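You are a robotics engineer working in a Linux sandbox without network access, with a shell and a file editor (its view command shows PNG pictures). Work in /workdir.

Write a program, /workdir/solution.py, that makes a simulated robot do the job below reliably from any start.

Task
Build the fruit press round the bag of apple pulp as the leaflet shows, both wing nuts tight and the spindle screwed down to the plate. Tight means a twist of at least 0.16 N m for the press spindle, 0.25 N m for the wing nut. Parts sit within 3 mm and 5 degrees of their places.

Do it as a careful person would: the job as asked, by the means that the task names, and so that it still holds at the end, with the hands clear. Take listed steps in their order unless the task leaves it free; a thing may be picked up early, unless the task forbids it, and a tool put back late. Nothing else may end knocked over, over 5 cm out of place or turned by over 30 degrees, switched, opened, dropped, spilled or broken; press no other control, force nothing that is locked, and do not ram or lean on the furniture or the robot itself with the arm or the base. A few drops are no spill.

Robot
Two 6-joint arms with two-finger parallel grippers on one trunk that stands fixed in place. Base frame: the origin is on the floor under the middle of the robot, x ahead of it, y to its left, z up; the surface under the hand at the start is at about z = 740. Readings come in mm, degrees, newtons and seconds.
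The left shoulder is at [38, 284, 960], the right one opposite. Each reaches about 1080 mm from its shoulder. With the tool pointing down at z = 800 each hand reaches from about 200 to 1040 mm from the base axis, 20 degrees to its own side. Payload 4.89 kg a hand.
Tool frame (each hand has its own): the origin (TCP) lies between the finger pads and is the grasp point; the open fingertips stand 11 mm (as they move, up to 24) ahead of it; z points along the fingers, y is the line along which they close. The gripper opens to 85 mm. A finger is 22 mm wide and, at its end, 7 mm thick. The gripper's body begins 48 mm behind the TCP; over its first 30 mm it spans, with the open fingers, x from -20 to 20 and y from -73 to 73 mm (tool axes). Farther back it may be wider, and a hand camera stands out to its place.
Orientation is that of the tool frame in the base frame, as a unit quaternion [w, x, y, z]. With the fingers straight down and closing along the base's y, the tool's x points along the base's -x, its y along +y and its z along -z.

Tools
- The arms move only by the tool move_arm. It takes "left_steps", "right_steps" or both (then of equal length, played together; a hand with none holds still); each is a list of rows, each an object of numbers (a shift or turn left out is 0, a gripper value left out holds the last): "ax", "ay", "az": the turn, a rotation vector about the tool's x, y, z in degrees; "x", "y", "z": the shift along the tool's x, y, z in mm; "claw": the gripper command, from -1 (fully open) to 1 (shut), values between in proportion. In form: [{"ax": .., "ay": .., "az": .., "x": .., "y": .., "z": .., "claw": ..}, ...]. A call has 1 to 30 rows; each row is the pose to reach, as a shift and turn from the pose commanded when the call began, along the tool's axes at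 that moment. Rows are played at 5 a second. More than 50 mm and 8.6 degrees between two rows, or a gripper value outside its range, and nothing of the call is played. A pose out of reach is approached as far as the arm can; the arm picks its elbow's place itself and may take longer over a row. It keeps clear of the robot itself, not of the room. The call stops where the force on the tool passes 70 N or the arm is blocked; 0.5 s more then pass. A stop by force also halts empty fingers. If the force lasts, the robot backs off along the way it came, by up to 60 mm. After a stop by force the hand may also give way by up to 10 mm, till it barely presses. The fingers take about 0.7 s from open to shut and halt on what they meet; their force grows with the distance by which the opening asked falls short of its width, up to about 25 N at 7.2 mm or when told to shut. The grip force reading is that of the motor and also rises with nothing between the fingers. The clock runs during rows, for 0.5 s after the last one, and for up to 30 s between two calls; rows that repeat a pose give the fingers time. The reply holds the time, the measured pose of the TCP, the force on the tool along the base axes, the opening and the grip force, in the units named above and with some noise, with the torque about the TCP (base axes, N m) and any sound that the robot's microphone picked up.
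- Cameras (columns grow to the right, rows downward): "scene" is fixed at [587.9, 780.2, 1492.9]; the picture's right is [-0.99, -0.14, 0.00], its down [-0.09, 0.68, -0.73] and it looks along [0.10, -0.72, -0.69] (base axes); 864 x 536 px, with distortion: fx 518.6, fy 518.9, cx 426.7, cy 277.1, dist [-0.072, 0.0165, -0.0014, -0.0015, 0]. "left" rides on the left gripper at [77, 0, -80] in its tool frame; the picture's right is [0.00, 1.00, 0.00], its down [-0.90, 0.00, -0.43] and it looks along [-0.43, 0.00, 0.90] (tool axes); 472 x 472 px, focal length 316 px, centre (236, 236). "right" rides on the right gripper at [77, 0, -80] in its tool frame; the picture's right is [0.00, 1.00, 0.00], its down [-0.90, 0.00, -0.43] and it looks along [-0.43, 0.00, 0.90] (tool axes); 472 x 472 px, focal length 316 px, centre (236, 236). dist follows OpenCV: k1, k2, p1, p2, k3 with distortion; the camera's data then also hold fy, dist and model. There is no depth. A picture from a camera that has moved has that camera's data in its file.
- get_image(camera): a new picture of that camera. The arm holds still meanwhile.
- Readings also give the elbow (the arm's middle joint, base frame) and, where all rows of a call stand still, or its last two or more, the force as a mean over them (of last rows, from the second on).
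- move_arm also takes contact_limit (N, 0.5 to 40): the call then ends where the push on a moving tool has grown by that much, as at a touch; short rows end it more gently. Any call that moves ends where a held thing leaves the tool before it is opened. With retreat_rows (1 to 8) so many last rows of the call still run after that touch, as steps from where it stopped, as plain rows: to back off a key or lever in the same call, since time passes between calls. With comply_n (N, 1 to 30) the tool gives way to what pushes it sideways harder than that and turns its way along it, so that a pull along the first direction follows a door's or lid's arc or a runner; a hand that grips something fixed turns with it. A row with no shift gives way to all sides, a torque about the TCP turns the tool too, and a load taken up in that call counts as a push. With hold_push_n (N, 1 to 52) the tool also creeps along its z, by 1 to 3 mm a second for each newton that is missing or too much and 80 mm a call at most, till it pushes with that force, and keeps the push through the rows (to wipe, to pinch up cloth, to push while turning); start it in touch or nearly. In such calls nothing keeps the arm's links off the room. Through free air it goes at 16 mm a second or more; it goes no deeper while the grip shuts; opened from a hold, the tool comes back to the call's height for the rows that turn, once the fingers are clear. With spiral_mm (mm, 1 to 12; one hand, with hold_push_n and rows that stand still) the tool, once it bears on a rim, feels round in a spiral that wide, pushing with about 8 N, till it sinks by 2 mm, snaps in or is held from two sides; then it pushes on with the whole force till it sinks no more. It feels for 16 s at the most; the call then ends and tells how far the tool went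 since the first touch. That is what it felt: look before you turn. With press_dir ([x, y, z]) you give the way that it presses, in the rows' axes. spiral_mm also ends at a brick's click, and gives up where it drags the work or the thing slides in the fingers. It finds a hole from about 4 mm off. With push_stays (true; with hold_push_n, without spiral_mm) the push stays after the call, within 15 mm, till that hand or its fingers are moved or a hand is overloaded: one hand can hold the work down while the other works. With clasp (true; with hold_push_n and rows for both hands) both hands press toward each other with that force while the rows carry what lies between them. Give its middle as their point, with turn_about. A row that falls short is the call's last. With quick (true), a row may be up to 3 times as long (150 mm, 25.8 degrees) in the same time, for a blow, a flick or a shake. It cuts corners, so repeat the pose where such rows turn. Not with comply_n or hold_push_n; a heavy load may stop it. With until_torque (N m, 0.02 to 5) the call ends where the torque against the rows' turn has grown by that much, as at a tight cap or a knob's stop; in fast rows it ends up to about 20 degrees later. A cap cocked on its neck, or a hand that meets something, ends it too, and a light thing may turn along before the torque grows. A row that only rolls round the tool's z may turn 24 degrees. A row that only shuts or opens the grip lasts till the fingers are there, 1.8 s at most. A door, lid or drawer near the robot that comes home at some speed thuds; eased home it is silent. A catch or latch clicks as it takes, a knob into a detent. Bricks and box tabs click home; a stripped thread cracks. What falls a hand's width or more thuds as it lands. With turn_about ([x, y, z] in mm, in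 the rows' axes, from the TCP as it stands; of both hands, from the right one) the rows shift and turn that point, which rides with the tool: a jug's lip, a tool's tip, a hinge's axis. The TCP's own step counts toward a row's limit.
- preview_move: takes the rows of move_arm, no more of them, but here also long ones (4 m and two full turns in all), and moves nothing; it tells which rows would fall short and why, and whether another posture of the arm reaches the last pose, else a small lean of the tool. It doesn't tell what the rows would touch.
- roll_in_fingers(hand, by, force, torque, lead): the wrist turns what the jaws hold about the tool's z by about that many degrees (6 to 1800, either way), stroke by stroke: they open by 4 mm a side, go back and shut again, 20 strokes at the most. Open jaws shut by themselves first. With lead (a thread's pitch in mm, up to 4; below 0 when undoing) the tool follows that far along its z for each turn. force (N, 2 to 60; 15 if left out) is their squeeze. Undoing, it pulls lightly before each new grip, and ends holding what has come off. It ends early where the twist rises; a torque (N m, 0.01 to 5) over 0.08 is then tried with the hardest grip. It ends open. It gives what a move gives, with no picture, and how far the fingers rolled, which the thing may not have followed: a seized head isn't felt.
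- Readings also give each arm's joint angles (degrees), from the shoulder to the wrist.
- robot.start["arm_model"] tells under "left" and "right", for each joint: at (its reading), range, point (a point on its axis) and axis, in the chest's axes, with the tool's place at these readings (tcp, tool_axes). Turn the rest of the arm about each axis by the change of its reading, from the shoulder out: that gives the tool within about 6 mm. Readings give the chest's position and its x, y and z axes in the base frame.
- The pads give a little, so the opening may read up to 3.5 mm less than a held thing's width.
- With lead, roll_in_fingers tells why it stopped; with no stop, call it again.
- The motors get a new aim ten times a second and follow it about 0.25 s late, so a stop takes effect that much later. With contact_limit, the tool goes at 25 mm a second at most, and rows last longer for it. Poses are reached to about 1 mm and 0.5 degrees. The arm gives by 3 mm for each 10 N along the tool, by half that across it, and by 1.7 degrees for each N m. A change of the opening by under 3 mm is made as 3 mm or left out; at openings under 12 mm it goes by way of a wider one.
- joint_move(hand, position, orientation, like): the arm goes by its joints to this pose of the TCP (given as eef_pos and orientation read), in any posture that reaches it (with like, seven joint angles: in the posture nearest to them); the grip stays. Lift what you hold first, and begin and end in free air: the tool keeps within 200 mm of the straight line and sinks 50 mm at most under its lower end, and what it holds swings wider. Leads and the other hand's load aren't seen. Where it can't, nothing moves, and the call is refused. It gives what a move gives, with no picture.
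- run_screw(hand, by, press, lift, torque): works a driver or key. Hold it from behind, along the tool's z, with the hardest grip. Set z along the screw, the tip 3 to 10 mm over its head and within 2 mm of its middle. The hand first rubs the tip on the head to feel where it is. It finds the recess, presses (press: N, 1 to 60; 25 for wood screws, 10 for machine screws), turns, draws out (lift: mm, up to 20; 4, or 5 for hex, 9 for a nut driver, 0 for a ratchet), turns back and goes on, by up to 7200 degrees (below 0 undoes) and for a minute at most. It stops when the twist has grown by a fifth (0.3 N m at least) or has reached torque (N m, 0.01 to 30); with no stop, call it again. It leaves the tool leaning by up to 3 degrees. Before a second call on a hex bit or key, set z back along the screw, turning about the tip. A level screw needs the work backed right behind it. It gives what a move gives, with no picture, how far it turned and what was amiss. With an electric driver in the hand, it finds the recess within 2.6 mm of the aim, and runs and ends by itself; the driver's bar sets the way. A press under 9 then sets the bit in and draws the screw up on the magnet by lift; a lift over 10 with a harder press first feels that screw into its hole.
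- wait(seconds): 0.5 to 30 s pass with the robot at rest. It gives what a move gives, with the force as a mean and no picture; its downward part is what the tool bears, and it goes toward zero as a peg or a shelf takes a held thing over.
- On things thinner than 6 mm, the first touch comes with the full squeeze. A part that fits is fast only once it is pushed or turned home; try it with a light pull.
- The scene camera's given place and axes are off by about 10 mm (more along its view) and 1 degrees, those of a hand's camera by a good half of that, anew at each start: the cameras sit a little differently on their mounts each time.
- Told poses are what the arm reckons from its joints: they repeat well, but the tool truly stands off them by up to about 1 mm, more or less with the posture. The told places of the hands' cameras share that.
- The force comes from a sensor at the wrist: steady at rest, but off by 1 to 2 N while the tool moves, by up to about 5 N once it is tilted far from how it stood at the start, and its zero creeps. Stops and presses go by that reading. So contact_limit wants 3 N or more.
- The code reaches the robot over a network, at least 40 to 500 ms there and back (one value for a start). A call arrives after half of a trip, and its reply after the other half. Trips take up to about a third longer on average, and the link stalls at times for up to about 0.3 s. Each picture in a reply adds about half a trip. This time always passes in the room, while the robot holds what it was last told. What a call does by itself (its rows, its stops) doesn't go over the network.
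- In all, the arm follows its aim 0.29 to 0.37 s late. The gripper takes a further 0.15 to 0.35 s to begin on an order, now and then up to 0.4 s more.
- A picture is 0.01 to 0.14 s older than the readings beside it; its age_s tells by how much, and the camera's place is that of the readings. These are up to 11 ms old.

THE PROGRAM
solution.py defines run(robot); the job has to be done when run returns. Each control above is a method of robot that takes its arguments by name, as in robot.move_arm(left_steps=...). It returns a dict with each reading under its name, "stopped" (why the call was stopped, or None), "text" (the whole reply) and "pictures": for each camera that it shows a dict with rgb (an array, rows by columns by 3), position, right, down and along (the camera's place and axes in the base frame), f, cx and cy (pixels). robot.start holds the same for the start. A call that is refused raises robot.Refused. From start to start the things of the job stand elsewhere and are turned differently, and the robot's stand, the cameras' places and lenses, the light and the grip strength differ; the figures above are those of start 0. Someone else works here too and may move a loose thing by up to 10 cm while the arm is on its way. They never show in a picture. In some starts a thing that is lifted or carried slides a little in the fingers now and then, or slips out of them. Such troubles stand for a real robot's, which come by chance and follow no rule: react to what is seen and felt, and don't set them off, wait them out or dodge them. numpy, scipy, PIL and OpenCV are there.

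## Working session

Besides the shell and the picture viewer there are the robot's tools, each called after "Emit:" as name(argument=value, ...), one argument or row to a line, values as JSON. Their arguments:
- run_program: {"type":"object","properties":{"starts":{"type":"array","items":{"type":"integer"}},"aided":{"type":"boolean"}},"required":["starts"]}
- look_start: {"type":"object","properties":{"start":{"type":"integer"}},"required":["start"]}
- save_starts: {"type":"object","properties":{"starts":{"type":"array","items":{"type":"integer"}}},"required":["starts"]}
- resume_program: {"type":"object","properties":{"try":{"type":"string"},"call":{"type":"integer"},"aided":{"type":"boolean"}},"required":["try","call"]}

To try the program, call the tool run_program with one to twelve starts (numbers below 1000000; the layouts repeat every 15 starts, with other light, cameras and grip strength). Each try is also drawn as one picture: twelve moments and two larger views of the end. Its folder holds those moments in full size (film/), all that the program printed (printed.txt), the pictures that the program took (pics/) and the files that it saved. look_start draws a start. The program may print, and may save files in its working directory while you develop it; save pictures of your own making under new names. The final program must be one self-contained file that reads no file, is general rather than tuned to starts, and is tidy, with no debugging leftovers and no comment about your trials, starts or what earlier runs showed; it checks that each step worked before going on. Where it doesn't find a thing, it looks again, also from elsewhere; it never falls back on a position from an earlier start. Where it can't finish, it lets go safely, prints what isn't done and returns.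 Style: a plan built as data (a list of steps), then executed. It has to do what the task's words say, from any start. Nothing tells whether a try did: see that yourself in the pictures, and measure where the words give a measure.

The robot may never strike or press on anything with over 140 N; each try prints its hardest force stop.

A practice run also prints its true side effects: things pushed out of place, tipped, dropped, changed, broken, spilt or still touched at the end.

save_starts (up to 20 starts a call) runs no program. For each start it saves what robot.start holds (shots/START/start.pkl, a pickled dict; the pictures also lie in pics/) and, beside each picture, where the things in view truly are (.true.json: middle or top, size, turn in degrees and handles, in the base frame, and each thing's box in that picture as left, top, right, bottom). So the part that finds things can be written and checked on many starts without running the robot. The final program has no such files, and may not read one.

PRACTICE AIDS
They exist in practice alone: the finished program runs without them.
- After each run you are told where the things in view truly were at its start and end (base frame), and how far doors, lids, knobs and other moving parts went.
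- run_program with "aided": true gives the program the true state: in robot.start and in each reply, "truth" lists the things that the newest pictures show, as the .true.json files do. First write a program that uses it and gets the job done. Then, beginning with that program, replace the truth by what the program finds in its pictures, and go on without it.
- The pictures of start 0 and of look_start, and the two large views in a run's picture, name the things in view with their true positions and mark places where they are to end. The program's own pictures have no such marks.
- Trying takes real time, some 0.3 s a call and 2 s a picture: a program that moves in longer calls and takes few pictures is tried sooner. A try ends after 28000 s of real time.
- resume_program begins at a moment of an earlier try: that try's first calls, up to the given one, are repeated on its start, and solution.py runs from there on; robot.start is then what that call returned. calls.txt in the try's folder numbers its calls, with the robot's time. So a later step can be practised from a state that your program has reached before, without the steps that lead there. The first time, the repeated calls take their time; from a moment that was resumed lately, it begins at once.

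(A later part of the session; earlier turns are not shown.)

```bash
cd /workdir/dev; cat p7_job.py
```

```text
# ---------------------------------------------------------------- the job

KINDS = ("pan", "hoop", "plate", "bag", "beam", "spindle", "stave", "nut")
NEAR_REACHES = (7, 5, 3, 2, 1.5)
PECKS = np.vstack([np.zeros(3), 1.3 * heading(np.array([0, 180, 60, 240, 120, 300]))])


def refit(pictures, group, others, frame, freedom, wanted, margin=0.04, guesses=()):
    """Where a group of parts really is: the change of its pose, and the share of its edges found there.

    Where that share is less than wanted, the fit starts anew from the guesses and from places all round;
    what it finds there has to be better by the margin.
    """
    model = model_of(group, others, frame)
    free = np.flatnonzero(np.array(freedom[:3]) > 1)
    offsets = [np.zeros(6)] + [np.eye(6)[k] * size for k in free for size in (4, -4)]
    if freedom[5] >= 20:
        offsets += [np.eye(6)[5] * spin for spin in (20, -20, 45, -45, 70, -70, 90)]
    best, best_share = frame, 0.0
    for offset, guess in itertools.product(offsets, [frame, *guesses]):
        pose, share = fit_edges(pictures, model, nudge(guess, offset), freedom, NEAR_REACHES)
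        if share > best_share + margin or share > best_share and best_share < 0.35:
            best, best_share = pose, share
        if best_share >= wanted:
            break
    return best @ inverse(frame), best_share


class Builder:
    """Carries out the steps, and keeps track of what is where."""

    def __init__(self, robot):
        self.arms = {hand: Arm(robot, hand) for hand in HANDS}
        self.scene = Scene()
        self.just_looked = False

    # ------------------------------------------------------------ getting about

    def travel(self, arm, goal, opening=None):
        way = self.scene.room(arm.part), arm.hand, arm.aim, goal, arm.points(max(arm.opening, opening or 0))
        arm.move((low_route(*way, self.scene.inland) or route(*way, 35)) if arm.part else route(*way, 45), opening)

    def park(self, arm):
        if gap(arm.pose, parking(arm.hand))[0] > 20:
            self.travel(arm, parking(arm.hand))

    def use(self, hand):
        """This hand's arm, once the other one is out of its way."""
        for other in self.arms.values():
            if other.hand != hand:
                self.park(other)
        return self.arms[hand]

    # ------------------------------------------------------------ looking

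    def pictures_from_above(self, hand, number):
        arm, shots = self.use(hand), []
        for pose in survey_poses(hand, number):
            self.travel(arm, pose)
            if arm.opening < 84:
                arm.grip(85)
            shots.append(arm.snap())
        if arm.mount is None:
            mount, share = find_mount(shots)
            DEV.log("mount", hand, share)  #dev
            if share < 0.3:
                raise Trouble(f"the {hand} camera does not show its fingers where they should be")
            arm.mount = mount
            arm.tint = table_tint([arm.develop(shot) for shot in shots])
        return [arm.develop(shot) for shot in shots]

    def survey(self, first=0):
        """Find every part on the table; look from elsewhere while one is missing."""
        scene, pictures, before = self.scene, [], self.scene.loose
        for number in range(first, first + 3):
            for hand in sorted(HANDS, key=lambda hand: -gap(self.arms[hand].pose, parking(hand))[0]):
                pictures += self.pictures_from_above(hand, number % 3)
            survey = Survey(pictures, scene.fixtures, scene.lost)
            if scene.seated:
                scene.move_press(survey.find_press(scene.press))
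            else:
                scene.pan = next(iter(survey.find("pan", 1, []) or survey.find("pan", 1, [], True)), None)
            if scene.pan:
                self.find_loose(survey, before)
                scene.table, scene.clutter = survey.table, survey.clutter(scene.parts)
                DEV.survey(self, len(SEATS) + 1 - len(scene.parts), pictures)  #dev
                if len(scene.parts) > len(SEATS):
                    break
        if scene.pan is None:
            raise Trouble("the pan is not to be seen")
        if not scene.fixtures.any():
            scene.fixtures = scene.clutter
        self.just_looked = True

    def find_loose(self, survey, before):
        """Find the parts that are not seated: as they usually lie, at the seat that is next, and else in any way."""
        scene = self.scene
        seats = [seat for seat in SEATS if seat not in scene.seated]
        wanted, scene.loose = collections.Counter(seat.kind for seat in seats), []
        for kind in sorted(wanted, key=KINDS.index):
            scene.loose += survey.find(kind, wanted[kind], scene.parts)
        for part in scene.loose:
            same = [old.trust for old in before if old.kind == part.kind and gap(middle_of(old), middle_of(part))[0] < 5]
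            untouched = not scene.fixtures.any() and part.trust > 0.56
            part.trust = max(part.trust, untouched, *same)
        for kind, count in wanted.items():
            found = sorted((part for part in scene.loose if part.kind == kind), key=lambda part: -part.trust)
            scene.loose = [part for part in scene.loose if part.kind != kind]
            weakest = found[-1].trust if len(found) == count else 0
            if weakest <= SURE and kind == seats[0].kind and self.find_at_seat(survey, seats[0], weakest):
                count -= 1
            scene.loose += survey.find_anyhow(kind, count, found[:count], scene.parts)

    def find_at_seat(self, survey, seat, least):
        """Whether a part shows, by more than this share of its edges, in the seat or near it."""
        scene = self.scene
        part = survey.find_near(Part(seat.kind, scene.pan.pose @ seat.pose), scene.parts)
        if part is None or part.trust <= least:
            return False
        scene.loose.append(part)
        self.accept(part, seat)
        return True

    def accept(self, part, seat):
        """Count a part as seated if it has been seen to sit true, and tell so; else it stays a loose part."""
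        scene = self.scene
        place = scene.pan.pose @ seat.pose
        offset = min((inverse(place @ twin) @ part.pose for twin in HANDLING[part.kind].twins[:4]), key=lean_of)
        aside, above = np.split(middle_of(part)[:3, 3] - middle_of(Part(part.kind, place))[:3, 3], [2])
        askew = abs(wrap(yaw_of(offset), 180)) if len(HANDLING[part.kind].twins) <= 4 else 0
        DEV.log("   accept?", aside, above, lean_of(offset), askew)  #dev
        if norm(aside) < HANDLING[part.kind].aside and abs(above[0]) < 4 and max(lean_of(offset), askew) < 4.5:
            part.pose = place @ turn(Z * yaw_of(offset) * (part.kind in THREADS))
            scene.loose.remove(part)
            scene.seated[seat] = part
        return seat in scene.seated

    def check_seat(self, arm, part, seat):
        """Look whether a part that was just let go sits true; if it seems not to, measure the press anew and look again."""
        place = self.scene.pan.pose @ seat.pose
        part.pose = place @ turn(Z * yaw_of(inverse(place) @ part.pose) * (part.kind in THREADS))
        freedom = (2, 2, 1, 1, 1, 3) if part.kind in ("stave", "hoop", "beam") else (2, 2, 0.5, 0, 0, 3)
        self.look_at(arm, part, freedom)
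        if not self.accept(part, seat):
            self.measure_press(arm)
            self.look_at(arm, part, freedom)
            self.accept(part, seat)

    def look_at(self, arm, part, freedom=(4, 4, 0.7, 0.3, 0.3, 6)):
        """Measure a part from near by."""
        picture = arm.picture()
        change, share = refit([picture], [part], self.scene.parts, middle_of(part), freedom, 0.6 if freedom[5] < 20 else 0.75)
        DEV.look("part", self, arm, picture, [part], change, share)  #dev
        if share < 0.4:
            raise Trouble(f"the {part.kind} is not where it should be")
        part.pose = change @ part.pose

    def look_at_press(self, arm, picture, guides=("pan",), pivot=None):
        """Measure where the press is, which may have swung about a pivot.

        Its turn is taken from the picture only while the sockets or both posts show.
        """
        scene = self.scene
        group, frame = [part for part in scene.press if part.kind in guides], scene.pan.pose @ shift(z=100)
        spin = 2 if arm.part is None and guides == ("pan",) or arm.part and arm.part.kind in ("bag", "stave") else 0
        swung = [] if pivot is None else [shift(*pivot) @ turn(Z * angle) @ shift(*-pivot) @ frame for angle in (5, -5, 10, -10, 15, -15, 20, -20)]
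        change, share = refit([picture], group, scene.parts, frame, (3, 3, 0.7, 0, 0, spin), 0.6, 0.15, swung)
        DEV.look("press", self, arm, picture, group, change, share)  #dev
        if share < (0.4 if swung else 0.3):
            raise Trouble("the press is not where it was")
        found = change @ scene.pan.pose
        scene.move_press(stand(*found[:2, 3], TABLE, yaw_of(found)))

    def measure_press(self, arm):
        self.travel(arm, view_of_press(self.scene.room(), arm.hand, self.scene.pan.pose), 85)
        picture = arm.picture()
        self.look_at_press(arm, picture)
        return picture

    def look_in_hand(self, arm, picture):
        """Measure how the part sits in the fingers: as it was taken, unless it has clearly slid down or swung."""
        part = arm.part
        tool = picture.pose @ inverse(arm.mount)
        part.pose = tool @ arm.held
        frame = stand(*carry(tool, 14 * Z), yaw_of(tool @ turn(Z * 90)) - 90)
        model = model_of([part], (), frame)
        edges = model(carry(inverse(frame), picture.eye))
        droop = 3 if part.kind == "hoop" else 0
        reaches = NEAR_REACHES if part.kind in ("bag", "hoop", "spindle") else NEAR_REACHES[2:]
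        plain, best_share = fit_edges([picture], model, frame, (0.7, 0.3, 0.5 * (part.kind == "bag"), droop, 0, 1.5), reaches)
        best, lead = plain, 0.3
        swings = (0, -2.5, 2.5, -5, 5) if part.kind == "spindle" and tool[2, 2] > -0.7 else (0,)
        for slide, swing in itertools.product((0, 4, 7, 10, 14), swings):
            freedom = (0.3 * (swing != 0), 0.3, 2 * (slide > 0), droop, abs(swing), 1.5)
            pose, share = fit_edges([picture], model, nudge(frame, [0, 0, -slide, 0, swing, 0]), freedom, reaches)
            if (slide == 0 or frame[2, 3] - pose[2, 3] > 2.5) and (margin := fits_better(picture, edges, pose, plain)) > lead:
                best, best_share, lead = pose, share, margin
        DEV.look("hand", self, arm, picture, [part], best @ inverse(frame), best_share)  #dev
        if best_share > 0.3:
            part.pose = best @ inverse(frame) @ part.pose
            arm.held = inverse(tool) @ part.pose

    # ------------------------------------------------------------ taking and putting

    def close_on(self, arm, tool, grasp):
        """Slide the open fingers in and shut them; they must meet nothing on the way, and then the right width."""
        back = arm.aim
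        arm.place(tool @ shift(z=-38) if gap(back, tool)[0] > 40 else back)
        if arm.line(tool, 5, contact_limit=5) or gap(arm.pose, tool)[0] < 2.5:
            arm.grip(0)
            DEV.log("   gripped", arm.opening, "of", grasp.width, "at", (inverse(tool) @ arm.pose)[:3, 3], "F", arm.force)  #dev
            if abs(arm.opening - grasp.width) < 4.5 or grasp.rough and arm.opening > 2.5:
                return
            arm.grip(grasp.opening)
        arm.line(back)
        raise Trouble("the fingers did not get their hold")

    def take(self, arm, part, grasp):
        tool = taken_at(part, grasp) @ grasp.pose
        self.travel(arm, backed_off(tool), grasp.opening)
        for _ in range(3):
            self.look_at(arm, part)
            planned, tool = tool, taken_at(part, grasp) @ grasp.pose
            if joints_for(arm.hand, tool) is None or joints_for(arm.hand, backed_off(tool)) is None:
                raise Trouble(f"the {part.kind} has moved out of reach")
            if gap(planned, tool)[0] < 3 and gap(planned, tool)[1] < 4:
                break
            arm.move([backed_off(tool)])
        self.close_on(arm, tool, grasp)
        slip = (inverse(arm.pose) @ tool)[:3, 3]
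        arm.part, arm.grasp, arm.origin, part.trust = part, grasp, taken_at(part, grasp), 1.0
        arm.held = shift(slip[0], 0, slip[2]) @ inverse(tool) @ arm.origin
        if not arm.line(drawn_out(self.scene.room(part), Part(part.kind, arm.origin), arm.aim), 8):
            raise Trouble(f"the {part.kind} does not come free")

    def let_go(self, arm, opening):
        arm.part = None
        arm.grip(opening)
        arm.line(backed_off(arm.aim, True), 10)

    def tool_for(self, arm, goal, exact):
        """The tool pose that brings the held part to the goal; unless exact, at any turn about its upright axis."""
        spin = 0 if exact else yaw_of(arm.grasp.pose @ arm.held)
        return goal @ turn(Z * spin) @ inverse(arm.held)

    def lower(self, arm, tool, home):
        """Go down till the part bears on something, and nudge it again while it gives; tells how far short of the pose it is."""
        for _ in range(3):
            before = arm.pose[2, 3]
            arm.line(shift(z=-4) @ tool, 2.5, contact_limit=4)
            short = arm.pose[2, 3] - tool[2, 3]
            DEV.log("   lowered", arm.pose[:3, 3] - tool[:3, 3], bool(arm.stopped), "F", arm.force)  #dev
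            if short < min(home, 2.5) or before - arm.pose[2, 3] < 1.2:
                break
        return short

    def feel_in(self, arm, tool, home):
        """Press lightly and circle till the part sinks; tells how far short of the pose it is."""
        for _ in range(3):
            before = arm.pose[2, 3]
            arm.send([{}] * 3, arm.aim, hold_push_n=8, spiral_mm=3, press_dir=(-arm.aim[2, :3]).tolist())
            short = arm.pose[2, 3] - tool[2, 3]
            DEV.log("   felt", arm.pose[:3, 3] - tool[:3, 3], "F", arm.force)  #dev
            if short < home or before - arm.pose[2, 3] < 3:
                break
        return short

    def set_down(self, arm, goal):
        """Put the held part on the table."""
        part = arm.part
        over = max(SET_DOWN, HANDLING[part.kind].lift)
        self.travel(arm, shift(z=over) @ self.tool_for(arm, goal, False))
        self.look_in_hand(arm, arm.picture())
        tool = self.tool_for(arm, goal, False)
        arm.place(shift(z=over) @ tool)
        if self.lower(arm, tool, 16) > 16:
            if goal is not arm.origin:
                raise Trouble(f"something is in the way of the {part.kind}")
            if part.kind == "spindle":
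                self.feel_in(arm, tool, 16)
        self.let_go(arm, arm.grasp.opening)
        offset = inverse(goal) @ part.pose
        part.pose = goal @ stand(*offset[:2, 3], 0, yaw_of(offset))

    def caught(self, arm, hanging):
        """Give the part a little turn under a light push; tells whether its thread then holds it against a light pull."""
        upright = arm.aim[2, 2] < -0.8
        arm.line(shift(z=-1.0 if upright else -0.6) @ arm.aim)
        axis = shift(*arm.part.pose[:3, 3])
        arm.play([axis @ turn(Z * -angle) @ inverse(axis) @ arm.aim for angle in np.arange(4, THREADS[arm.part.kind].catch + 1, 4)])
        step = 1.2 if upright else 0.7
        for _ in range(5):
            arm.play([shift(z=step) @ arm.aim] * 3)
            DEV.log("   pull", hanging - arm.force[2])  #dev
            if hanging - arm.force[2] > 2:
                arm.play([shift(z=-step) @ arm.aim])
                return True
        return False

    def insert(self, arm, leg):
        """Put the held part into its seat: look, lower it, and where it bears on a rim try again a little aside."""
        scene, kind, handling = self.scene, leg.part.kind, HANDLING[leg.part.kind]
        place = inverse(scene.pan.pose) @ leg.goal

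        def tool():
            pose = self.tool_for(arm, scene.pan.pose @ place, len(handling.twins) <= 4)
            if joints_for(arm.hand, shift(z=handling.entry) @ pose) is None:
                raise Trouble(f"the seat of the {kind} is out of reach")
            return pose

        def line_up(height):
            picture = arm.picture()
            self.look_in_hand(arm, picture)
            if handling.guides:
                self.look_at_press(arm, picture, handling.guides)
            arm.place(shift(z=max(height, arm.aim[2, 3] - tool()[2, 3] - 1)) @ tool())

        def rise(by):
            """Tells whether the part came along, which a caught thread does not."""
            return arm.line(shift(z=by) @ arm.aim, 4, **{"contact_limit": 7} if kind in THREADS else {}) or kind not in THREADS

        self.travel(arm, shift(z=handling.over) @ tool())
        for feeling in (False, True):
            line_up(handling.over)
            if not arm.line(shift(z=handling.entry) @ tool(), 4, contact_limit=4):
                rise(5)
            line_up(handling.entry)
            arm.rest()
            hanging = arm.force[2]
            for aside in PECKS[:1] if feeling and kind not in THREADS else PECKS * (1 + feeling):
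                goal = shift(*aside) @ tool()
                if aside.any():
                    arm.place(shift(z=arm.aim[2, 3] - goal[2, 3]) @ goal)
                short = self.lower(arm, goal, handling.home)
                if short > handling.home and (feeling or short < handling.entry - 10):
                    short = self.feel_in(arm, goal, handling.home)
                if short < handling.home and (kind not in THREADS or self.caught(arm, hanging)):
                    return
                if not rise(max(handling.entry - 1 - arm.aim[2, 3] + goal[2, 3], 3)):
                    return
            rise(max(handling.over - arm.aim[2, 3] + tool()[2, 3], 1))
        raise Trouble(f"the {kind} does not go into its seat")

    def carry_out(self, leg):
        DEV.log("LEG", leg.part.kind, leg.hand, "tilt", round(180 - lean_of(leg.part.pose @ leg.grasp.pose)), "w", leg.grasp.width, leg.part.pose[:3, 3], "->", leg.seat.name if leg.seat else leg.goal[:3, 3])  #dev
        arm, part, self.just_looked = self.use(leg.hand), leg.part, False
        if leg.seat and not HANDLING[part.kind].guides:
            self.measure_press(arm)
        self.take(arm, part, leg.grasp)
        if leg.seat is None:
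            return self.set_down(arm, leg.goal)
        self.insert(arm, leg)
        self.let_go(arm, leg.grasp.opening)
        self.check_seat(arm, part, leg.seat)

    # ------------------------------------------------------------ the steps

    def pull_pan(self, goal):
        """Clear away what the pan would meet on its way to this pose or shut in there, and pull it there."""
        scene = self.scene
        for _ in range(len(scene.loose)):
            leg = leg_out_of_the_way(scene, goal)
            if leg is None:
                break
            self.carry_out(leg)
        if goal is scene.pan.pose:
            return
        way = way_to_pull(scene, goal)
        if way is None:
            raise Trouble("no hand can take hold of the pan")
        arm, grasp = self.use(way[0]), way[1]
        DEV.log("PULL", arm.hand, scene.pan.pose[:3, 3], yaw_of(scene.pan.pose), "->", goal[:3, 3], yaw_of(goal), "w", grasp.width)  #dev
        if scene.seated:
            self.measure_press(arm)
        self.travel(arm, backed_off(scene.pan.pose @ grasp.pose), grasp.opening)
        if not scene.seated:
            self.look_at_press(arm, arm.picture())
        self.close_on(arm, scene.pan.pose @ grasp.pose, grasp)
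        held = inverse(arm.pose) @ scene.pan.pose
        arm.play([pose @ grasp.pose for pose in between(scene.pan.pose, goal, 4, 1.5)] + [goal @ grasp.pose])
        moved, pivot = arm.pose @ held, arm.pose[:3, 3]
        DEV.log("   pulled", arm.force, arm.twist, arm.opening)  #dev
        scene.move_press(stand(*moved[:2, 3], TABLE, yaw_of(moved)))
        self.let_go(arm, grasp.opening)
        if not scene.seated:
            self.look_at_press(arm, arm.picture(), pivot=pivot)

    def bring_pan(self):
        """Pull the pan to where the hands reach all of the press."""
        for _ in range(4):
            goal = handy_place(self.scene)
            there = goal is self.scene.pan.pose
            self.pull_pan(goal)
            if there:
                return
        raise Trouble("the pan does not come within reach")

    def uncover(self, kind):
        """Shift a part that no grasp fits; or pull the press away from a part that it shuts in or may hide, or back within reach."""
        scene = self.scene
        scene.tried[kind] += 1
        parts, middle = [part for part in scene.loose if part.kind == kind], scene.pan.pose[:3, 3]
        leg = next(filter(None, (way_to_shift(scene, part) for part in parts)), None) if scene.tried[kind] != 3 else None
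        if leg:
            self.carry_out(leg)
            scene.lose(leg.part)
        elif scene.tried[kind] <= 4:
            places = [middle_of(part)[:3, 3] for part in parts] or [middle]
            self.pull_pan(handy_place(scene, next((place for place in places if norm((place - middle)[:2]) < 210), None)))

    def fit(self, seat):
        """Bring a part into this seat, by way of the table where it has to be taken anew."""
        scene = self.scene
        for _ in range(4):
            if seat in scene.seated:
                return scene.tried.clear()
            leg = next_leg(scene, seat)
            if leg is None:
                if self.just_looked:
                    self.uncover(seat.kind)
                raise Trouble(f"no {seat.kind} is to be had")
            scene.tried[leg.hand, leg.grasp] += 1
            self.carry_out(leg)
        raise Trouble(f"the {seat.kind} does not get to its seat")

    def screw(self, seat):
        """Turn a nut or the spindle down its thread, half a turn at a time, till it is tight."""
        scene, part, thread = self.scene, self.scene.seated[seat], THREADS[seat.kind]
        grasp = next(grasp for grasp in HANDLING[part.kind].grasps if grasp.cost == 0)
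        top = backed_off(part.pose @ grasp.pose, True)
        arm = self.use(min(HANDS, key=lambda hand: (solve_arm(hand, top)[1] > MAX_STRETCH - 3, gap(self.arms[hand].pose, top)[0])))
        self.travel(arm, wound_back(arm.hand, top), thread.opening)
        self.look_at_press(arm, arm.picture(), HANDLING[part.kind].guides)
        axis = scene.pan.pose @ seat.pose
        lowest = (axis @ grasp.pose)[2, 3] - thread.travel
        self.look_at(arm, part, (1, 1, 1.5, 0, 0, 20))
        part.pose = stand(*axis[:2, 3], min(part.pose[2, 3], axis[2, 3]), yaw_of(part.pose))
        tool = wound_back(arm.hand, part.pose @ grasp.pose)
        arm.place(backed_off(tool, True))
        idle_twist, idle_force = arm.steady_twist(), arm.force
        self.close_on(arm, tool, Grasp(grasp.pose, grasp.width, thread.opening, 0, True))
        for _ in range(int(2 * thread.travel / thread.pitch) + 8):
            begin, rolled = arm.aim, arm.rolled
            left = max(begin[2, 3] - lowest, 0)
            free = arm.roll(90 - rolled, min(thread.pitch * (90 - rolled) / 360, left), 20 if left > 1.2 * thread.pitch else 7, until_torque=0.1)
            DEV.log("   stroke", round(90 - rolled), "free", free, arm.pose[:3, 3], "F", arm.force - idle_force, "M", arm.twist - idle_twist, "w", arm.opening, "roll", arm.rolled)  #dev
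            tight = not free and self.tighten(arm, thread.twist, idle_twist, idle_force)
            centre = begin[:3, 3] + 0.07 * (arm.force - idle_force) * [1, 1, 0]
            centre[2] = max(begin[2, 3] - thread.pitch * (arm.rolled - rolled) / 360, lowest)
            part.pose = shift(*centre) @ pointing(yaw_of(arm.aim) + 180) @ inverse(grasp.pose)
            if tight:
                self.let_go(arm, thread.opening)
                self.look_at(arm, part, (1, 1, 2, 0, 0, 20))
                DEV.log("   tight at", part.pose[2, 3] - axis[2, 3])  #dev
                if part.pose[2, 3] > axis[2, 3] - thread.travel + 4:
                    raise Trouble(f"the {part.kind} binds before it is down")
                return
            arm.grip(thread.opening)
            if thread.rise:
                arm.line(shift(z=thread.rise) @ part.pose @ grasp.pose)
            if arm.rolled > 25:
                arm.roll(-180)
            arm.line(shift(*centre) @ pointing(yaw_of(arm.aim) + 180), 6)
            arm.grip(0)
            if abs(arm.opening - grasp.width) > 6:
                raise Trouble(f"the fingers have lost the {part.kind}")
        raise Trouble(f"the {part.kind} does not get tight")

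    def tighten(self, arm, wanted, idle_twist, idle_force):
        """Turn on in small steps while the twist grows and the hand stays centred; tells whether it has reached what is wanted."""
        slack = 0
        while arm.rolled < MAX_ROLL - 10 and slack < 3 and norm((arm.force - idle_force)[:2]) < 11:
            arm.roll(3.5, step=2)
            twist = arm.steady_twist(2) - idle_twist
            DEV.log("   tighten", arm.rolled, "M", twist, "w", arm.opening, "F", arm.force - idle_force)  #dev
            if twist > wanted and arm.steady_twist() - idle_twist > 0.9 * wanted:
                return True
            slack = slack + 1 if twist < 0.1 else 0
        return False

    def inspect(self):
        """Look at the finished press from above: every part that shows must be in its place."""
        scene = self.scene
        arm = self.use(min(HANDS, key=lambda hand: gap(self.arms[hand].pose, scene.pan.pose)[0]))
        picture = self.measure_press(arm)
        for part in (part for part in scene.seated.values() if part.kind not in ("bag", "stave")):
            change, share = refit([picture], [part], scene.parts, middle_of(part), (2, 2, 1, 0, 0, 20 * (part.kind in THREADS)), 0.5)
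            DEV.look("final", self, arm, picture, [part], change, share)  #dev
            if share < 0.25:
                raise Trouble(f"the {part.kind} does not show in its place")

    def free_hands(self):
        """Put back what a hand still holds, open fingers that are shut on the press, and forget where a lost part was."""
        for arm in self.arms.values():
            if arm.part:
                try:
                    self.set_down(arm, arm.origin)
                except Trouble:
                    if arm.part:
                        arm.line(shift(z=TABLE - carry(arm.aim, arm.points())[:, 2].min()) @ arm.aim, 4, contact_limit=4)
                        self.let_go(arm, arm.grasp.opening)
            elif arm.opening < 45:
                arm.grip(arm.opening + 10)
            if arm.lost in self.scene.loose:
                self.scene.lose(arm.lost)

    def recover(self, attempt):
        self.free_hands()
        self.survey(attempt - 1)

    def finish(self):
        self.free_hands()
        for arm in self.arms.values():
            self.park(arm)


def wound_back(hand, tool):
    """The tool turned by half turns till the wrist has room for a clockwise stroke."""
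    rolled = solve_arm(hand, tool)[0][5] * ROLL_SENSE[hand]
    return tool @ turn(Z * (wrap(rolled + 50, 180) - 50 - rolled))


@dataclass
class Step:
    name: str
    action: object
    arguments: tuple = ()


def steps_for(seat):
    put = Step(f"put {seat.name}", Builder.fit, (seat,))
    return [put, Step(f"tighten {seat.name}", Builder.screw, (seat,))] if seat.kind in THREADS else [put]


PLAN = [Step("find the parts", Builder.survey),
        Step("bring the pan within reach", Builder.bring_pan),
        *(step for seat in SEATS for step in steps_for(seat)),
        Step("check the finished press", Builder.inspect)]
TRIES = 9


def run(robot):
    builder = Builder(robot)
    plan = list(PLAN)
    plan = DEV.begin(robot, builder, plan)  #dev
    troubles = 0
    while plan and troubles < TRIES:
        if DEV.t > 3600: break  #dev
        try:
            if troubles:
                builder.recover(troubles)
            DEV.step(builder, plan)  #dev
            plan[0].action(builder, *plan[0].arguments)
            plan, troubles = plan[1:], 0
        except (Trouble, robot.Refused) as trouble:
            print(f"Trouble at '{plan[0].name}': {trouble}")
            DEV.trouble(trouble)  #dev
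            troubles += 1
    try:
        builder.finish()
    except (Trouble, robot.Refused) as trouble:
        print(f"The hands could not be parked: {trouble}")
    print("Not done: " + "; ".join(step.name for step in plan) if plan else "The press is built.")
    print("Not done from: " + plan[0].name if plan else "The press is built.")  #dev:replace
```

```bash
cd /workdir/dev; cat p4_see.py
```

```text
# ---------------------------------------------------------------- finding the parts

@dataclass(eq=False)
class Part:
    kind: str
    pose: np.ndarray
    trust: float = 1.0      # the share of its edges that were found there, or 1 if it is known to be there


def marks_of(kind, eye):
    """The edges of a part that a camera at the eye can expect to see, in the part's frame."""
    edges = pan_edges(eye) if kind == "pan" else Edges()
    for solid in SHAPES[kind][{"pan": 5, "spindle": 2}.get(kind, 0):]:
        solid.outline(eye, edges)
    if kind == "spindle":
        edges.ring([0, 0, 97.5], 8, 24, ANY)
        edges.ring([0, 0, 95.3], 9.9, 24, ANY)
        for side in unit(np.cross(Z, eye)) * [[-1], [1]]:
            edges.line(5.7 * side + 40 * Z, 5.7 * side + 76 * Z, 6, side, ANY)
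    if kind == "beam":
        for side in (-1, 1):
            edges.ring([side * POST, 0, 15], 4.75, 10, ANY)
    if kind == "bag":
        round_about, oval = heading(np.arange(0, 360, 8)), np.array([37.3, 28.8, 1])
        cord = round_about * oval + BAG_CORD * Z
        facing = (unit(round_about / oval) * unit(eye - cord)).sum(1) > 0.35
        for side in (-Z, Z):
            edges.add(cord + 0.8 * side, unit(np.cross(Z, round_about) * oval), side, WARM, facing)
    return edges


def model_of(group, others=(), frame=None):
    """The edges of parts that move as one, less those that they or the others hide.

    They are given in `frame`, or else in the frame of the first part.
    """
    frame = group[0].pose if frame is None else frame
    near = [other for other in others if other not in group and norm(other.pose[:3, 3] - frame[:3, 3]) < 260]
    places = {part: inverse(frame) @ part.pose for part in [*group, *near]}

    def model(eye):
        edges = Edges()
        for part in group:
            place = places[part]
            marks = marks_of(part.kind, carry(inverse(place), eye))
            shown = np.arange(len(marks.points))
            for other, other_place in places.items():
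                slack = -0.5 if other not in group else 1.5 if other.kind == "pan" else 0.4
                points, lens = carry(inverse(other_place) @ place, marks.points), carry(inverse(other_place), eye)
                for solid in SHAPES[other.kind]:
                    shown = shown[~solid.hides(lens, points[shown], slack)]
            edges.add(carry(place, marks.points[shown]), marks.along[shown] @ place[:3, :3].T, marks.out[shown] @ place[:3, :3].T, marks.kind[shown])
        return edges
    return model


def mask_gripper(picture, mount, opening):
    """Mark the pixels that the fingers cover."""
    onboard = Picture(picture.rgb, mount, picture.focal, picture.centre)
    for solid in finger_solids(round(opening)):
        cv2.fillConvexPoly(picture.clear, cv2.convexHull(onboard.project(solid.corners).clip(-3000, 3000).astype(np.int32)), 0)
    picture.clear[-32:] = 0


def table_tint(pictures):
    """The table's red and blue against its green in one camera, as logarithms."""
    pixels = np.log(np.vstack([picture.rgb[:300:4, ::4].reshape(-1, 3) for picture in pictures]) + 4)
    tints = pixels[:, [0, 2]] - pixels[:, 1:2]
    return np.median(tints[(tints < -0.08).all(1)], 0)


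def colour_maps(picture):
    """For each colour, where the picture shows it."""
    smooth = cv2.GaussianBlur(picture.rgb, (0, 0), 0.6)
    pixels, glare = np.log(smooth + 4), smooth[..., :2].min(2) > 246
    red, blue = np.moveaxis(pixels[..., [0, 2]] - pixels[..., 1:2] - picture.tint, 2, 0)
    green = (red < 0.12) & (abs(blue) < 0.12) & ~glare
    light = pixels.mean(2) - np.median(pixels[..., 1][green] if green.sum() > 500 else pixels[..., 1])
    speck = abs(smooth - cv2.medianBlur(np.uint8(smooth), 25)).max(2) > 22
    return {"green": green, "not green": ~green, "speck": cv2.morphologyEx(np.uint8(speck), cv2.MORPH_CLOSE, disc(2)) > 0,
            "white": np.where(glare, blue > 0.11, (red > 0.1) & (red < 0.34) & (blue > 0.08) & (light > -0.25)),
            "wood": np.where(glare, blue < 0.11, (red > 0.15) & (red < 0.56) & (blue < 0.07) & (blue > -0.4) & (light > -0.6) & ((blue < -0.1) | (light > -0.3))),
            "orange": (red > 0.6) | ((red > 0.45) & (blue > -0.06) & (light > -0.3)),
            "brown": (red > 0.28) & (red < 0.65) & (blue > -0.1) & (light < -0.3)}


CELL, CORNER, CELLS = 1.5, np.array([540.0, -750.0]), (440, 1120)


def lying(height, middle, tilt=90.0, roll=0.0):
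    """The pose of a part on its side: the point of its axis at `middle` lies this high over the origin."""
    return shift(z=height) @ turn(X * tilt) @ turn(Z * roll) @ shift(z=-middle)


@dataclass
class Look:
    """How a kind of part may lie, and the colours of level cuts through it there."""
    kind: str
    rest: np.ndarray
    period: float
    cuts: tuple
    freedom: tuple = LEVEL
    spins: tuple = (0,)     # turns that the cuts do not tell apart
    stand: list = None      # the shape of what it stands on, if the cuts go through that


LOOKS = [Look("pan", np.eye(4), 360, ((48, "orange"),)),
         Look("hoop", np.eye(4), 0, ((15.5, "white"),), LEVEL_ROUND),
         Look("plate", np.eye(4), 0, ((12.5, "wood"), (42.5, "white")), LEVEL_ROUND),
         Look("bag", shift(z=3), 180, ((60, "wood"),), (5, 5, 3, 0, 0, 10)),
         Look("bag", shift(z=3), 0, ((17, "not green"),), (5, 5, 3, 0, 0, 20), range(0, 180, 30), [lathe([(61, 0), (61, 18)])]),
         Look("beam", np.eye(4), 180, ((14.5, "orange"),)),
         Look("spindle", shift(z=6), 180, ((94, "brown"), (102.5, "white"))),
         Look("stave", np.eye(4), 180, ((91.5, "wood"), (75, "wood"), (2, "wood")), (5, 5, 5, 0, 0, 10)),
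         Look("stave", shift(z=8), 180, ((99.5, "wood"), (85, "wood"), (30, "wood")), (5, 5, 5, 0, 0, 10)),
         Look("nut", np.eye(4), 180, ((11.5, "white"), (19.5, "white"))),
         Look("stave", lying(5, 46), 180, ((9.5, "wood"),), (5, 5, 5, 5, 20, 10)),
         Look("stave", lying(15, 46, roll=90), 180, ((29, "wood"), (15, "wood")), (5, 5, 3, 2, 0, 10)),
         Look("nut", lying(7.5, 10, 98), 360, ((7.5, "speck"),), (5, 5, 1, 2, 10, 20)),
         Look("spindle", lying(8, 48.5, 87), 360, ((9, "not green"),), (5, 5, 2, 1, 3, 10)),
         Look("bag", lying(28.5, 33), 180, ((40, "wood"),), (5, 5, 1, 1, 1, 20), (0, 90, 180, 270))]
SEATED_HOOP = Look("hoop", shift(z=129), 0, ((144.5, "white"),))
COUNTS = {"stave": 8, "nut": 2}
SURE = 0.75
ANYHOW = (5, 5, 5, 10, 10, 10)
COLOURS = {"pan": {"orange"}, "beam": {"orange"}, "hoop": {"white"}, "nut": {"white"}, "bag": {"wood"}, "stave": {"wood"},
           "plate": {"wood", "white"}, "spindle": {"brown", "white"}}


class Survey:
    """What a set of pictures from above says about level cuts through the work table."""

    def __init__(self, pictures, fixtures, lost=None):
        self.pictures, self.fixtures, self.lost = pictures, fixtures, lost
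        self.colours = [colour_maps(picture) for picture in pictures]
        pixels = np.stack(np.meshgrid(*[np.arange(n) + 0.5 for n in pictures[0].grey.shape[::-1]]), -1)
        self.weights = [np.float32(np.clip((-picture.rays(pixels)[..., 2] - 0.55) / 0.25, 0, 1) * picture.clear) for picture in pictures]
        self.green = self.cut(0, "green")
        _, labels, stats, _ = cv2.connectedComponentsWithStats(cv2.erode(np.uint8(self.green > 0.6), np.ones((3, 3))))
        self.table = np.zeros(CELLS, np.uint8)
        cv2.fillConvexPoly(self.table, cv2.convexHull(cv2.findNonZero(np.uint8(labels == 1 + stats[1:, 4].argmax()))), 1)
        self.open = self.table * (cv2.dilate(fixtures, disc(20)) < 45)

    def cut(self, height, colour):
        """For each cell at this height over the table, the share of the pictures that show the colour there."""
        total = np.zeros((*CELLS, 2), np.float32)
        for picture, colours, weight in zip(self.pictures, self.colours, self.weights):
            frame = np.stack([Y * CELL, X * CELL, np.r_[CORNER, TABLE + height] - picture.eye], 1)
            lens = np.array([[picture.focal, 0, picture.centre[0] - 0.5], [0, picture.focal, picture.centre[1] - 0.5], Z])
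            total += cv2.warpPerspective(np.dstack([colours[colour] * weight, weight]), lens @ picture.pose[:3, :3].T @ frame,
                                         CELLS[::-1], flags=cv2.INTER_LINEAR | cv2.WARP_INVERSE_MAP)
        return total[..., 0] / np.maximum(total[..., 1], 0.6)

    def guesses(self, look, count, any_colour=False):
        """Frames on the table at which the cuts agree best with the look, each with its score."""
        solids = look.stand or SHAPES[look.kind]
        radius = max(norm(carry(look.rest, solid.corners)[:, :2]).max() for solid in solids)
        span = np.arange(-int(radius / CELL) - 7, int(radius / CELL) + 8) * CELL
        best, best_yaw = np.zeros((2, *CELLS), np.float32)
        stencils = []
        for height, colour in look.cuts:
            cells = carry(inverse(look.rest), np.stack(np.meshgrid(span, span, [height], indexing="ij"), -1)[:, :, 0])
            inside = np.float32(np.any([solid.holds(cells, 0.3) for solid in solids], 0))
            around = cv2.dilate(inside, disc(5)) - cv2.dilate(inside, disc(1))
            stencils.append((self.cut(height, "not green" if any_colour else colour), inside / inside.sum() - around / around.sum()))
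        for yaw in np.arange(0, look.period or 1, min(15, 260 / radius)):
            spin = cv2.getRotationMatrix2D((len(span) // 2,) * 2, yaw, 1)
            score = np.mean([cv2.filter2D(cut, -1, cv2.warpAffine(stencil, spin, stencil.shape)) for cut, stencil in stencils], 0)
            best_yaw[score > best] = yaw
            best = np.maximum(best, score)
        best *= self.open
        rows, columns = np.nonzero((best == cv2.dilate(best, disc(6))) & (best > 0.15))
        peaks = sorted(zip(best[rows, columns], rows, columns), reverse=True)[:count]
        return [(score, stand(*(CORNER + CELL * np.array([i, j])), TABLE, best_yaw[i, j])) for score, i, j in peaks]

    def views_of(self, pose, count=6):
        """The pictures that show a place from nearest."""
        place = pose[:3, 3]
        showing = [picture for picture in self.pictures if picture.shows(picture.project(place))]
        return sorted(showing, key=lambda picture: norm(picture.eye - place))[:count]

    def fitted(self, part, frame, freedom, known):
        """The part as moved onto its edges in the pictures."""
        views, part = self.views_of(frame), Part(part.kind, part.pose)
        for reaches in ((6, 4, 3), (3, 2, 1.5)):
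            pose, part.trust = fit_edges(views, model_of([part], known, frame), frame, freedom, reaches)
            part.pose, frame = pose @ inverse(frame) @ part.pose, pose
        return part

    def find(self, kind, count, known, any_colour=False):
        """Up to `count` parts of this kind that lie in one of the usual ways and are not among the known ones."""
        found = []
        for look in (look for look in LOOKS if look.kind == kind and (any_colour or not look.stand)):
            for (score, frame), spin in itertools.product(self.guesses(look, 2 * COUNTS.get(kind, 1) + 3 + 5 * any_colour, any_colour), look.spins):
                part = Part(kind, frame @ turn(Z * spin) @ look.rest)
                if score > 0.2 and not any(overlap(part, other) > 0.5 or other.kind == "pan" and rises_through(part, other) for other in known):
                    part = self.fitted(part, frame, look.freedom, known)
                    if part.trust > 0.4 and score * part.trust > 0.16:
                        found.append((part.trust + 0.5 * score, part))
        return best_apart(found, count, known)

    def remoteness(self, kind, places):
        """The doubt that falls on places for a part because they are far from where it was lost."""
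        if self.lost is None or self.lost.kind != kind:
            return 0.0
        return np.maximum(norm(places[..., :2] - self.lost.pose[:2, 3]) - 130, 0) / 1200

    def find_anyhow(self, kind, count, found, known):
        """The parts found, with those that are doubtful or missing sought in any colour, and then in any pose."""
        rivals = [(part.trust, part) for part in found]
        for any_pose in (False, True):
            sure = [part for part in found if part.trust > SURE]
            if len(sure) == count:
                break
            if any_pose:
                doubtful = [self.fitted(part, middle_of(part), ANYHOW, known + sure) for part in found if part not in sure]
                rivals += [(part.trust - 0.08, part) for part in doubtful if is_borne(part, known)] + self.search(kind, known + sure)
            else:
                rivals += [(part.trust - 0.03, part) for part in self.find(kind, count - len(sure), known + sure, True)]
            scored = [(score - self.remoteness(kind, part.pose[:3, 3]) * (part.trust <= SURE), part) for score, part in rivals]
            found = best_apart([entry for entry in scored if entry[0] > 0.35], count, known)
        return found

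    def find_press(self, press):
        """The pose of a partly built press: near where it was, or else where the hoop on it or the pan shows now."""
        before, model, options = press[0].pose, model_of(press), []
        yaw = yaw_of(before)

        def guesses():
            yield before
            if any(part.kind == "hoop" for part in press):
                for (_, guess), spin in itertools.product(self.guesses(SEATED_HOOP, 1), (0, 8, -8, 16, -16, 24, -24)):
                    yield stand(*guess[:3, 3], yaw + spin)
            for _, guess in self.guesses(LOOKS[0], 5):
                yield stand(*guess[:3, 3], yaw + wrap(yaw_of(guess) - yaw, 180))

        for guess in guesses():
            options.append(fit_edges(self.views_of(guess), model, guess, LEVEL, (8, 6, 4, 3, 2, 1.5)))
            if options[-1][1] > 0.45:
                break
        return max(options, key=lambda option: option[1])[0]

    def find_near(self, seat, known):
        """A part that lies in this place, or a little over or beside it; or None."""
        views, best, best_share = self.views_of(seat.pose), None, 0.4
        model = model_of([seat], known)
        for offset in [(0, 0, z) for z in (0, 8, 16, 24)] + [(*heading(angle)[:2] * 7, z) for angle in range(0, 360, 60) for z in (0, 20)]:
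            pose, share = fit_edges(views, model, seat.pose @ shift(*offset), (5, 5, 5, 4, 4, 8), (6, 4, 3, 2, 1.5))
            if share > best_share + 0.05:
                best, best_share = Part(seat.kind, pose, share), share
            if best_share > 0.7:
                break
        return best

    def mark_strays(self, kind, known):
        """Add the colour "stray": a colour of this kind where no known part accounts for it; where one may hide it, it counts in part."""
        for picture, colours in zip(self.pictures, self.colours):
            hidden, explained = silhouette(picture, known), silhouette(picture, [part for part in known if COLOURS[kind] & COLOURS[part.kind]])
            stray = np.any([colours[name] for name in COLOURS[kind]], 0) & ~explained
            if kind == "nut":
                stray = colours["speck"] & (stray | ~hidden)
            colours["stray"] = np.float32(np.maximum(stray, 0.35 * (hidden & ~colours["green"])))

    def search(self, kind, known):
        """Scored poses in which a part may rest on the table, the known parts or the fixtures.

        Its shape is fitted into the stray colour first, and then to the edges; poses that are not level score less.
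        """
        self.mark_strays(kind, known)
        low, fixtures = height_map(known), self.fixtures
        high = np.maximum(low, fixtures)
        ceiling, best, level = cv2.dilate(high, np.ones((41, 41))) + 30, *np.zeros((2, *CELLS), np.float32)
        for height in range(6, 210, 12):
            cut = cv2.GaussianBlur(self.cut(height, "stray"), (0, 0), 2) * ((low < height) & (height < ceiling)) - 0.2 * (fixtures > 0)
            level[cut > best + 0.02] = height
            best = np.maximum(best, cut)
        best = np.float32(best * cv2.erode(self.open, disc(3)) - self.remoteness(kind, CORNER + CELL * np.moveaxis(np.indices(CELLS), 0, 2)))
        found = []
        for _ in range(10):
            i, j = np.unravel_index(best.argmax(), CELLS)
            if best[i, j] < 0.3:
                break
            cv2.circle(best, (int(j), int(i)), 30, 0, -1)
            seed = np.r_[CORNER + CELL * np.array([i, j]), TABLE + level[i, j]]
            anyhow = self.shape_at(kind, seed, low, high)
            level_poses = [self.shape_at(kind, seed, low, high, look.rest) for look in LOOKS if look.kind == kind and not look.stand]
            trials = [(pose, (5, 5, 5, 0, 0, 10), 0.03) for pose in level_poses]
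            trials += [(pose, ANYHOW, 0.1) for pose in level_poses + [anyhow @ turn(Z * roll) for roll in (0, 30, -30, 90)]]
            for pose, freedom, doubt in trials:
                part = self.fitted(Part(kind, pose), middle_of(Part(kind, pose)), freedom, known)
                if part.trust > 0.55 and is_borne(part, known):
                    found.append((part.trust - doubt, part))
            if any(part.trust > SURE for _, part in found):
                break
        return found

    def shape_at(self, kind, seed, low, high, rest=None):
        """The pose near a point in which a part, borne at a height between two maps, is most covered by the stray colour.

        It is bred from random poses: from all, or from those that differ from `rest` by a level turn.
        """
        random, count, axes = np.random.default_rng(0), 2400 if rest is None else 480, np.ones(3) if rest is None else Z
        middle = skin_of(kind, 4).mean(0)
        points = random.choice(skin_of(kind, 4), 90) - middle
        views = [(picture, cv2.GaussianBlur(self.colours[self.pictures.index(picture)]["stray"], (0, 0), 1.2)) for picture in self.views_of(shift(*seed))]
        turns = Rotation.random(count, random_state=0)
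        if rest is not None:
            turns = Rotation.from_rotvec(np.outer(random.uniform(0, 2 * np.pi, count), Z)) * Rotation.from_matrix(rest[:3, :3])
        places = seed - turns.apply(0.8 * random.choice(points, count))
        for spread in np.geomspace(8, 0.7, 9):
            clouds = places[:, None] + points @ turns.as_matrix().transpose(0, 2, 1)
            rise = np.clip(0, *[(TABLE + heights[cells_of(clouds)] - clouds[..., 2]).max(1) + slack for heights, slack in ((low, -2), (high, 0))])
            scores = np.mean([sample(stray, picture.project(clouds + rise[:, None, None] * Z)).mean(1) for picture, stray in views], 0)
            parents = np.tile(np.argsort(-scores)[:count // 12], 12)
            jitter = random.normal(0, spread, (2, count, 3)) * (np.arange(count) >= count // 12)[:, None]
            places = (places + rise[:, None] * Z)[parents] + 0.6 * jitter[0]
            turns = Rotation.from_rotvec(jitter[1] * axes / norm(points).max()) * turns[parents]
        return shift(*places[0]) @ turn(turns[0].as_rotvec(degrees=True)) @ shift(*-middle)

    def clutter(self, parts):
        """Heights over the table of what is neither bare table nor one of the parts: large things rise inward, a white one is a dish."""
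        unknown = np.uint8(self.green < 0.15) & self.table
        for part in parts:
            if part.kind != "spindle" or lean_of(part.pose) > 20:
                unknown[cv2.dilate(np.uint8(height_map([part]) > 0), disc(8 if part.kind == "pan" else 3)) > 0] = 0
        unknown = np.uint8(ndimage.binary_fill_holes(cv2.morphologyEx(unknown, cv2.MORPH_OPEN, disc(3))))
        count, labels, stats, _ = cv2.connectedComponentsWithStats(unknown)
        white, heights = self.cut(15, "white"), np.zeros(CELLS, np.float32)
        for label in range(1, count):
            cells, area = np.uint8(labels == label), stats[label, 4] * CELL ** 2
            if area > 30000 or stats[label, 1] + stats[label, 3] > CELLS[0] - 10:
                profile = (0, 180), (25, 300)
            elif area < 14000 and white[cells > 0].mean() > 0.4:
                profile = (5, 24), (23, 5)
                cv2.fillConvexPoly(cells, cv2.convexHull(cv2.findNonZero(cells)), 1)
            else:
                profile = (0,), (23 if area > 14000 else 41,)
            heights[cells > 0] = np.interp(cv2.distanceTransform(cells, cv2.DIST_L2, 3)[cells > 0] * CELL, *profile)
        return heights


def disc(radius):
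    return cv2.getStructuringElement(cv2.MORPH_ELLIPSE, (2 * radius + 1,) * 2)


@functools.lru_cache(maxsize=None)
def skin_of(kind, step):
    return np.vstack([solid.skin(step) for solid in SHAPES[kind]])


def middle_of(part):
    """A level frame in the middle of a part."""
    return shift(*carry(part.pose, skin_of(part.kind, 5)).mean(0))


def silhouette(picture, parts):
    """The pixels that the parts cover."""
    covered = np.zeros(picture.grey.shape, np.uint8)
    for part in parts:
        uv = picture.project(carry(part.pose, skin_of(part.kind, 2))).astype(int)
        uv = uv[((uv >= 0) & (uv < covered.shape[::-1])).all(1)]
        covered[uv[:, 1], uv[:, 0]] = 1
    return cv2.dilate(covered, disc(3)) > 0


def overlap(part, other):
    """The share of a part's surface that lies inside another part."""
    if norm(part.pose[:3, 3] - other.pose[:3, 3]) > 250:
        return 0.0
    points = carry(inverse(other.pose) @ part.pose, skin_of(part.kind, 6))
    return float(np.any([solid.holds(points, 1.0) for solid in SHAPES[other.kind]], 0).mean())


def best_apart(scored, count, known):
    """Up to `count` of the parts that score highest and take up neither each other's room nor that of the known ones."""
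    parts = []
    for _, part in sorted(scored, key=lambda entry: -entry[0]):
        if len(parts) < count and not any(overlap(part, other) > 0.15 for other in parts + known):
            parts.append(part)
    return parts


def is_borne(part, known):
    """Whether a part is neither sunk into the table nor into another part."""
    return carry(part.pose, skin_of(part.kind, 5))[:, 2].min() > TABLE - 5 and not any(overlap(part, other) > 0.15 for other in known)


def rises_through(part, pan):
    """Whether a part on the table would reach up through the floor of the pan."""
    points = carry(inverse(pan.pose) @ part.pose, skin_of(part.kind, 6))
    return bool(((norm(points[:, :2]) < PAN_RADIUS - 15) & (points[:, 2] > PAN_FLOOR)).any())


def cells_of(points):
    """Row and column of the map cells under these points."""
    index = np.round((points[..., :2] - CORNER) / CELL).astype(int)
    return index[..., 0].clip(0, CELLS[0] - 1), index[..., 1].clip(0, CELLS[1] - 1)


def height_map(parts):
    """The height of the parts over each cell of the table."""
    heights = np.zeros(CELLS, np.float32)
    for part in parts:
        points = carry(part.pose, skin_of(part.kind, 2))
        np.maximum.at(heights, cells_of(points), points[:, 2] - TABLE)
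    return cv2.morphologyEx(heights, cv2.MORPH_CLOSE, np.ones((2, 2)))
```

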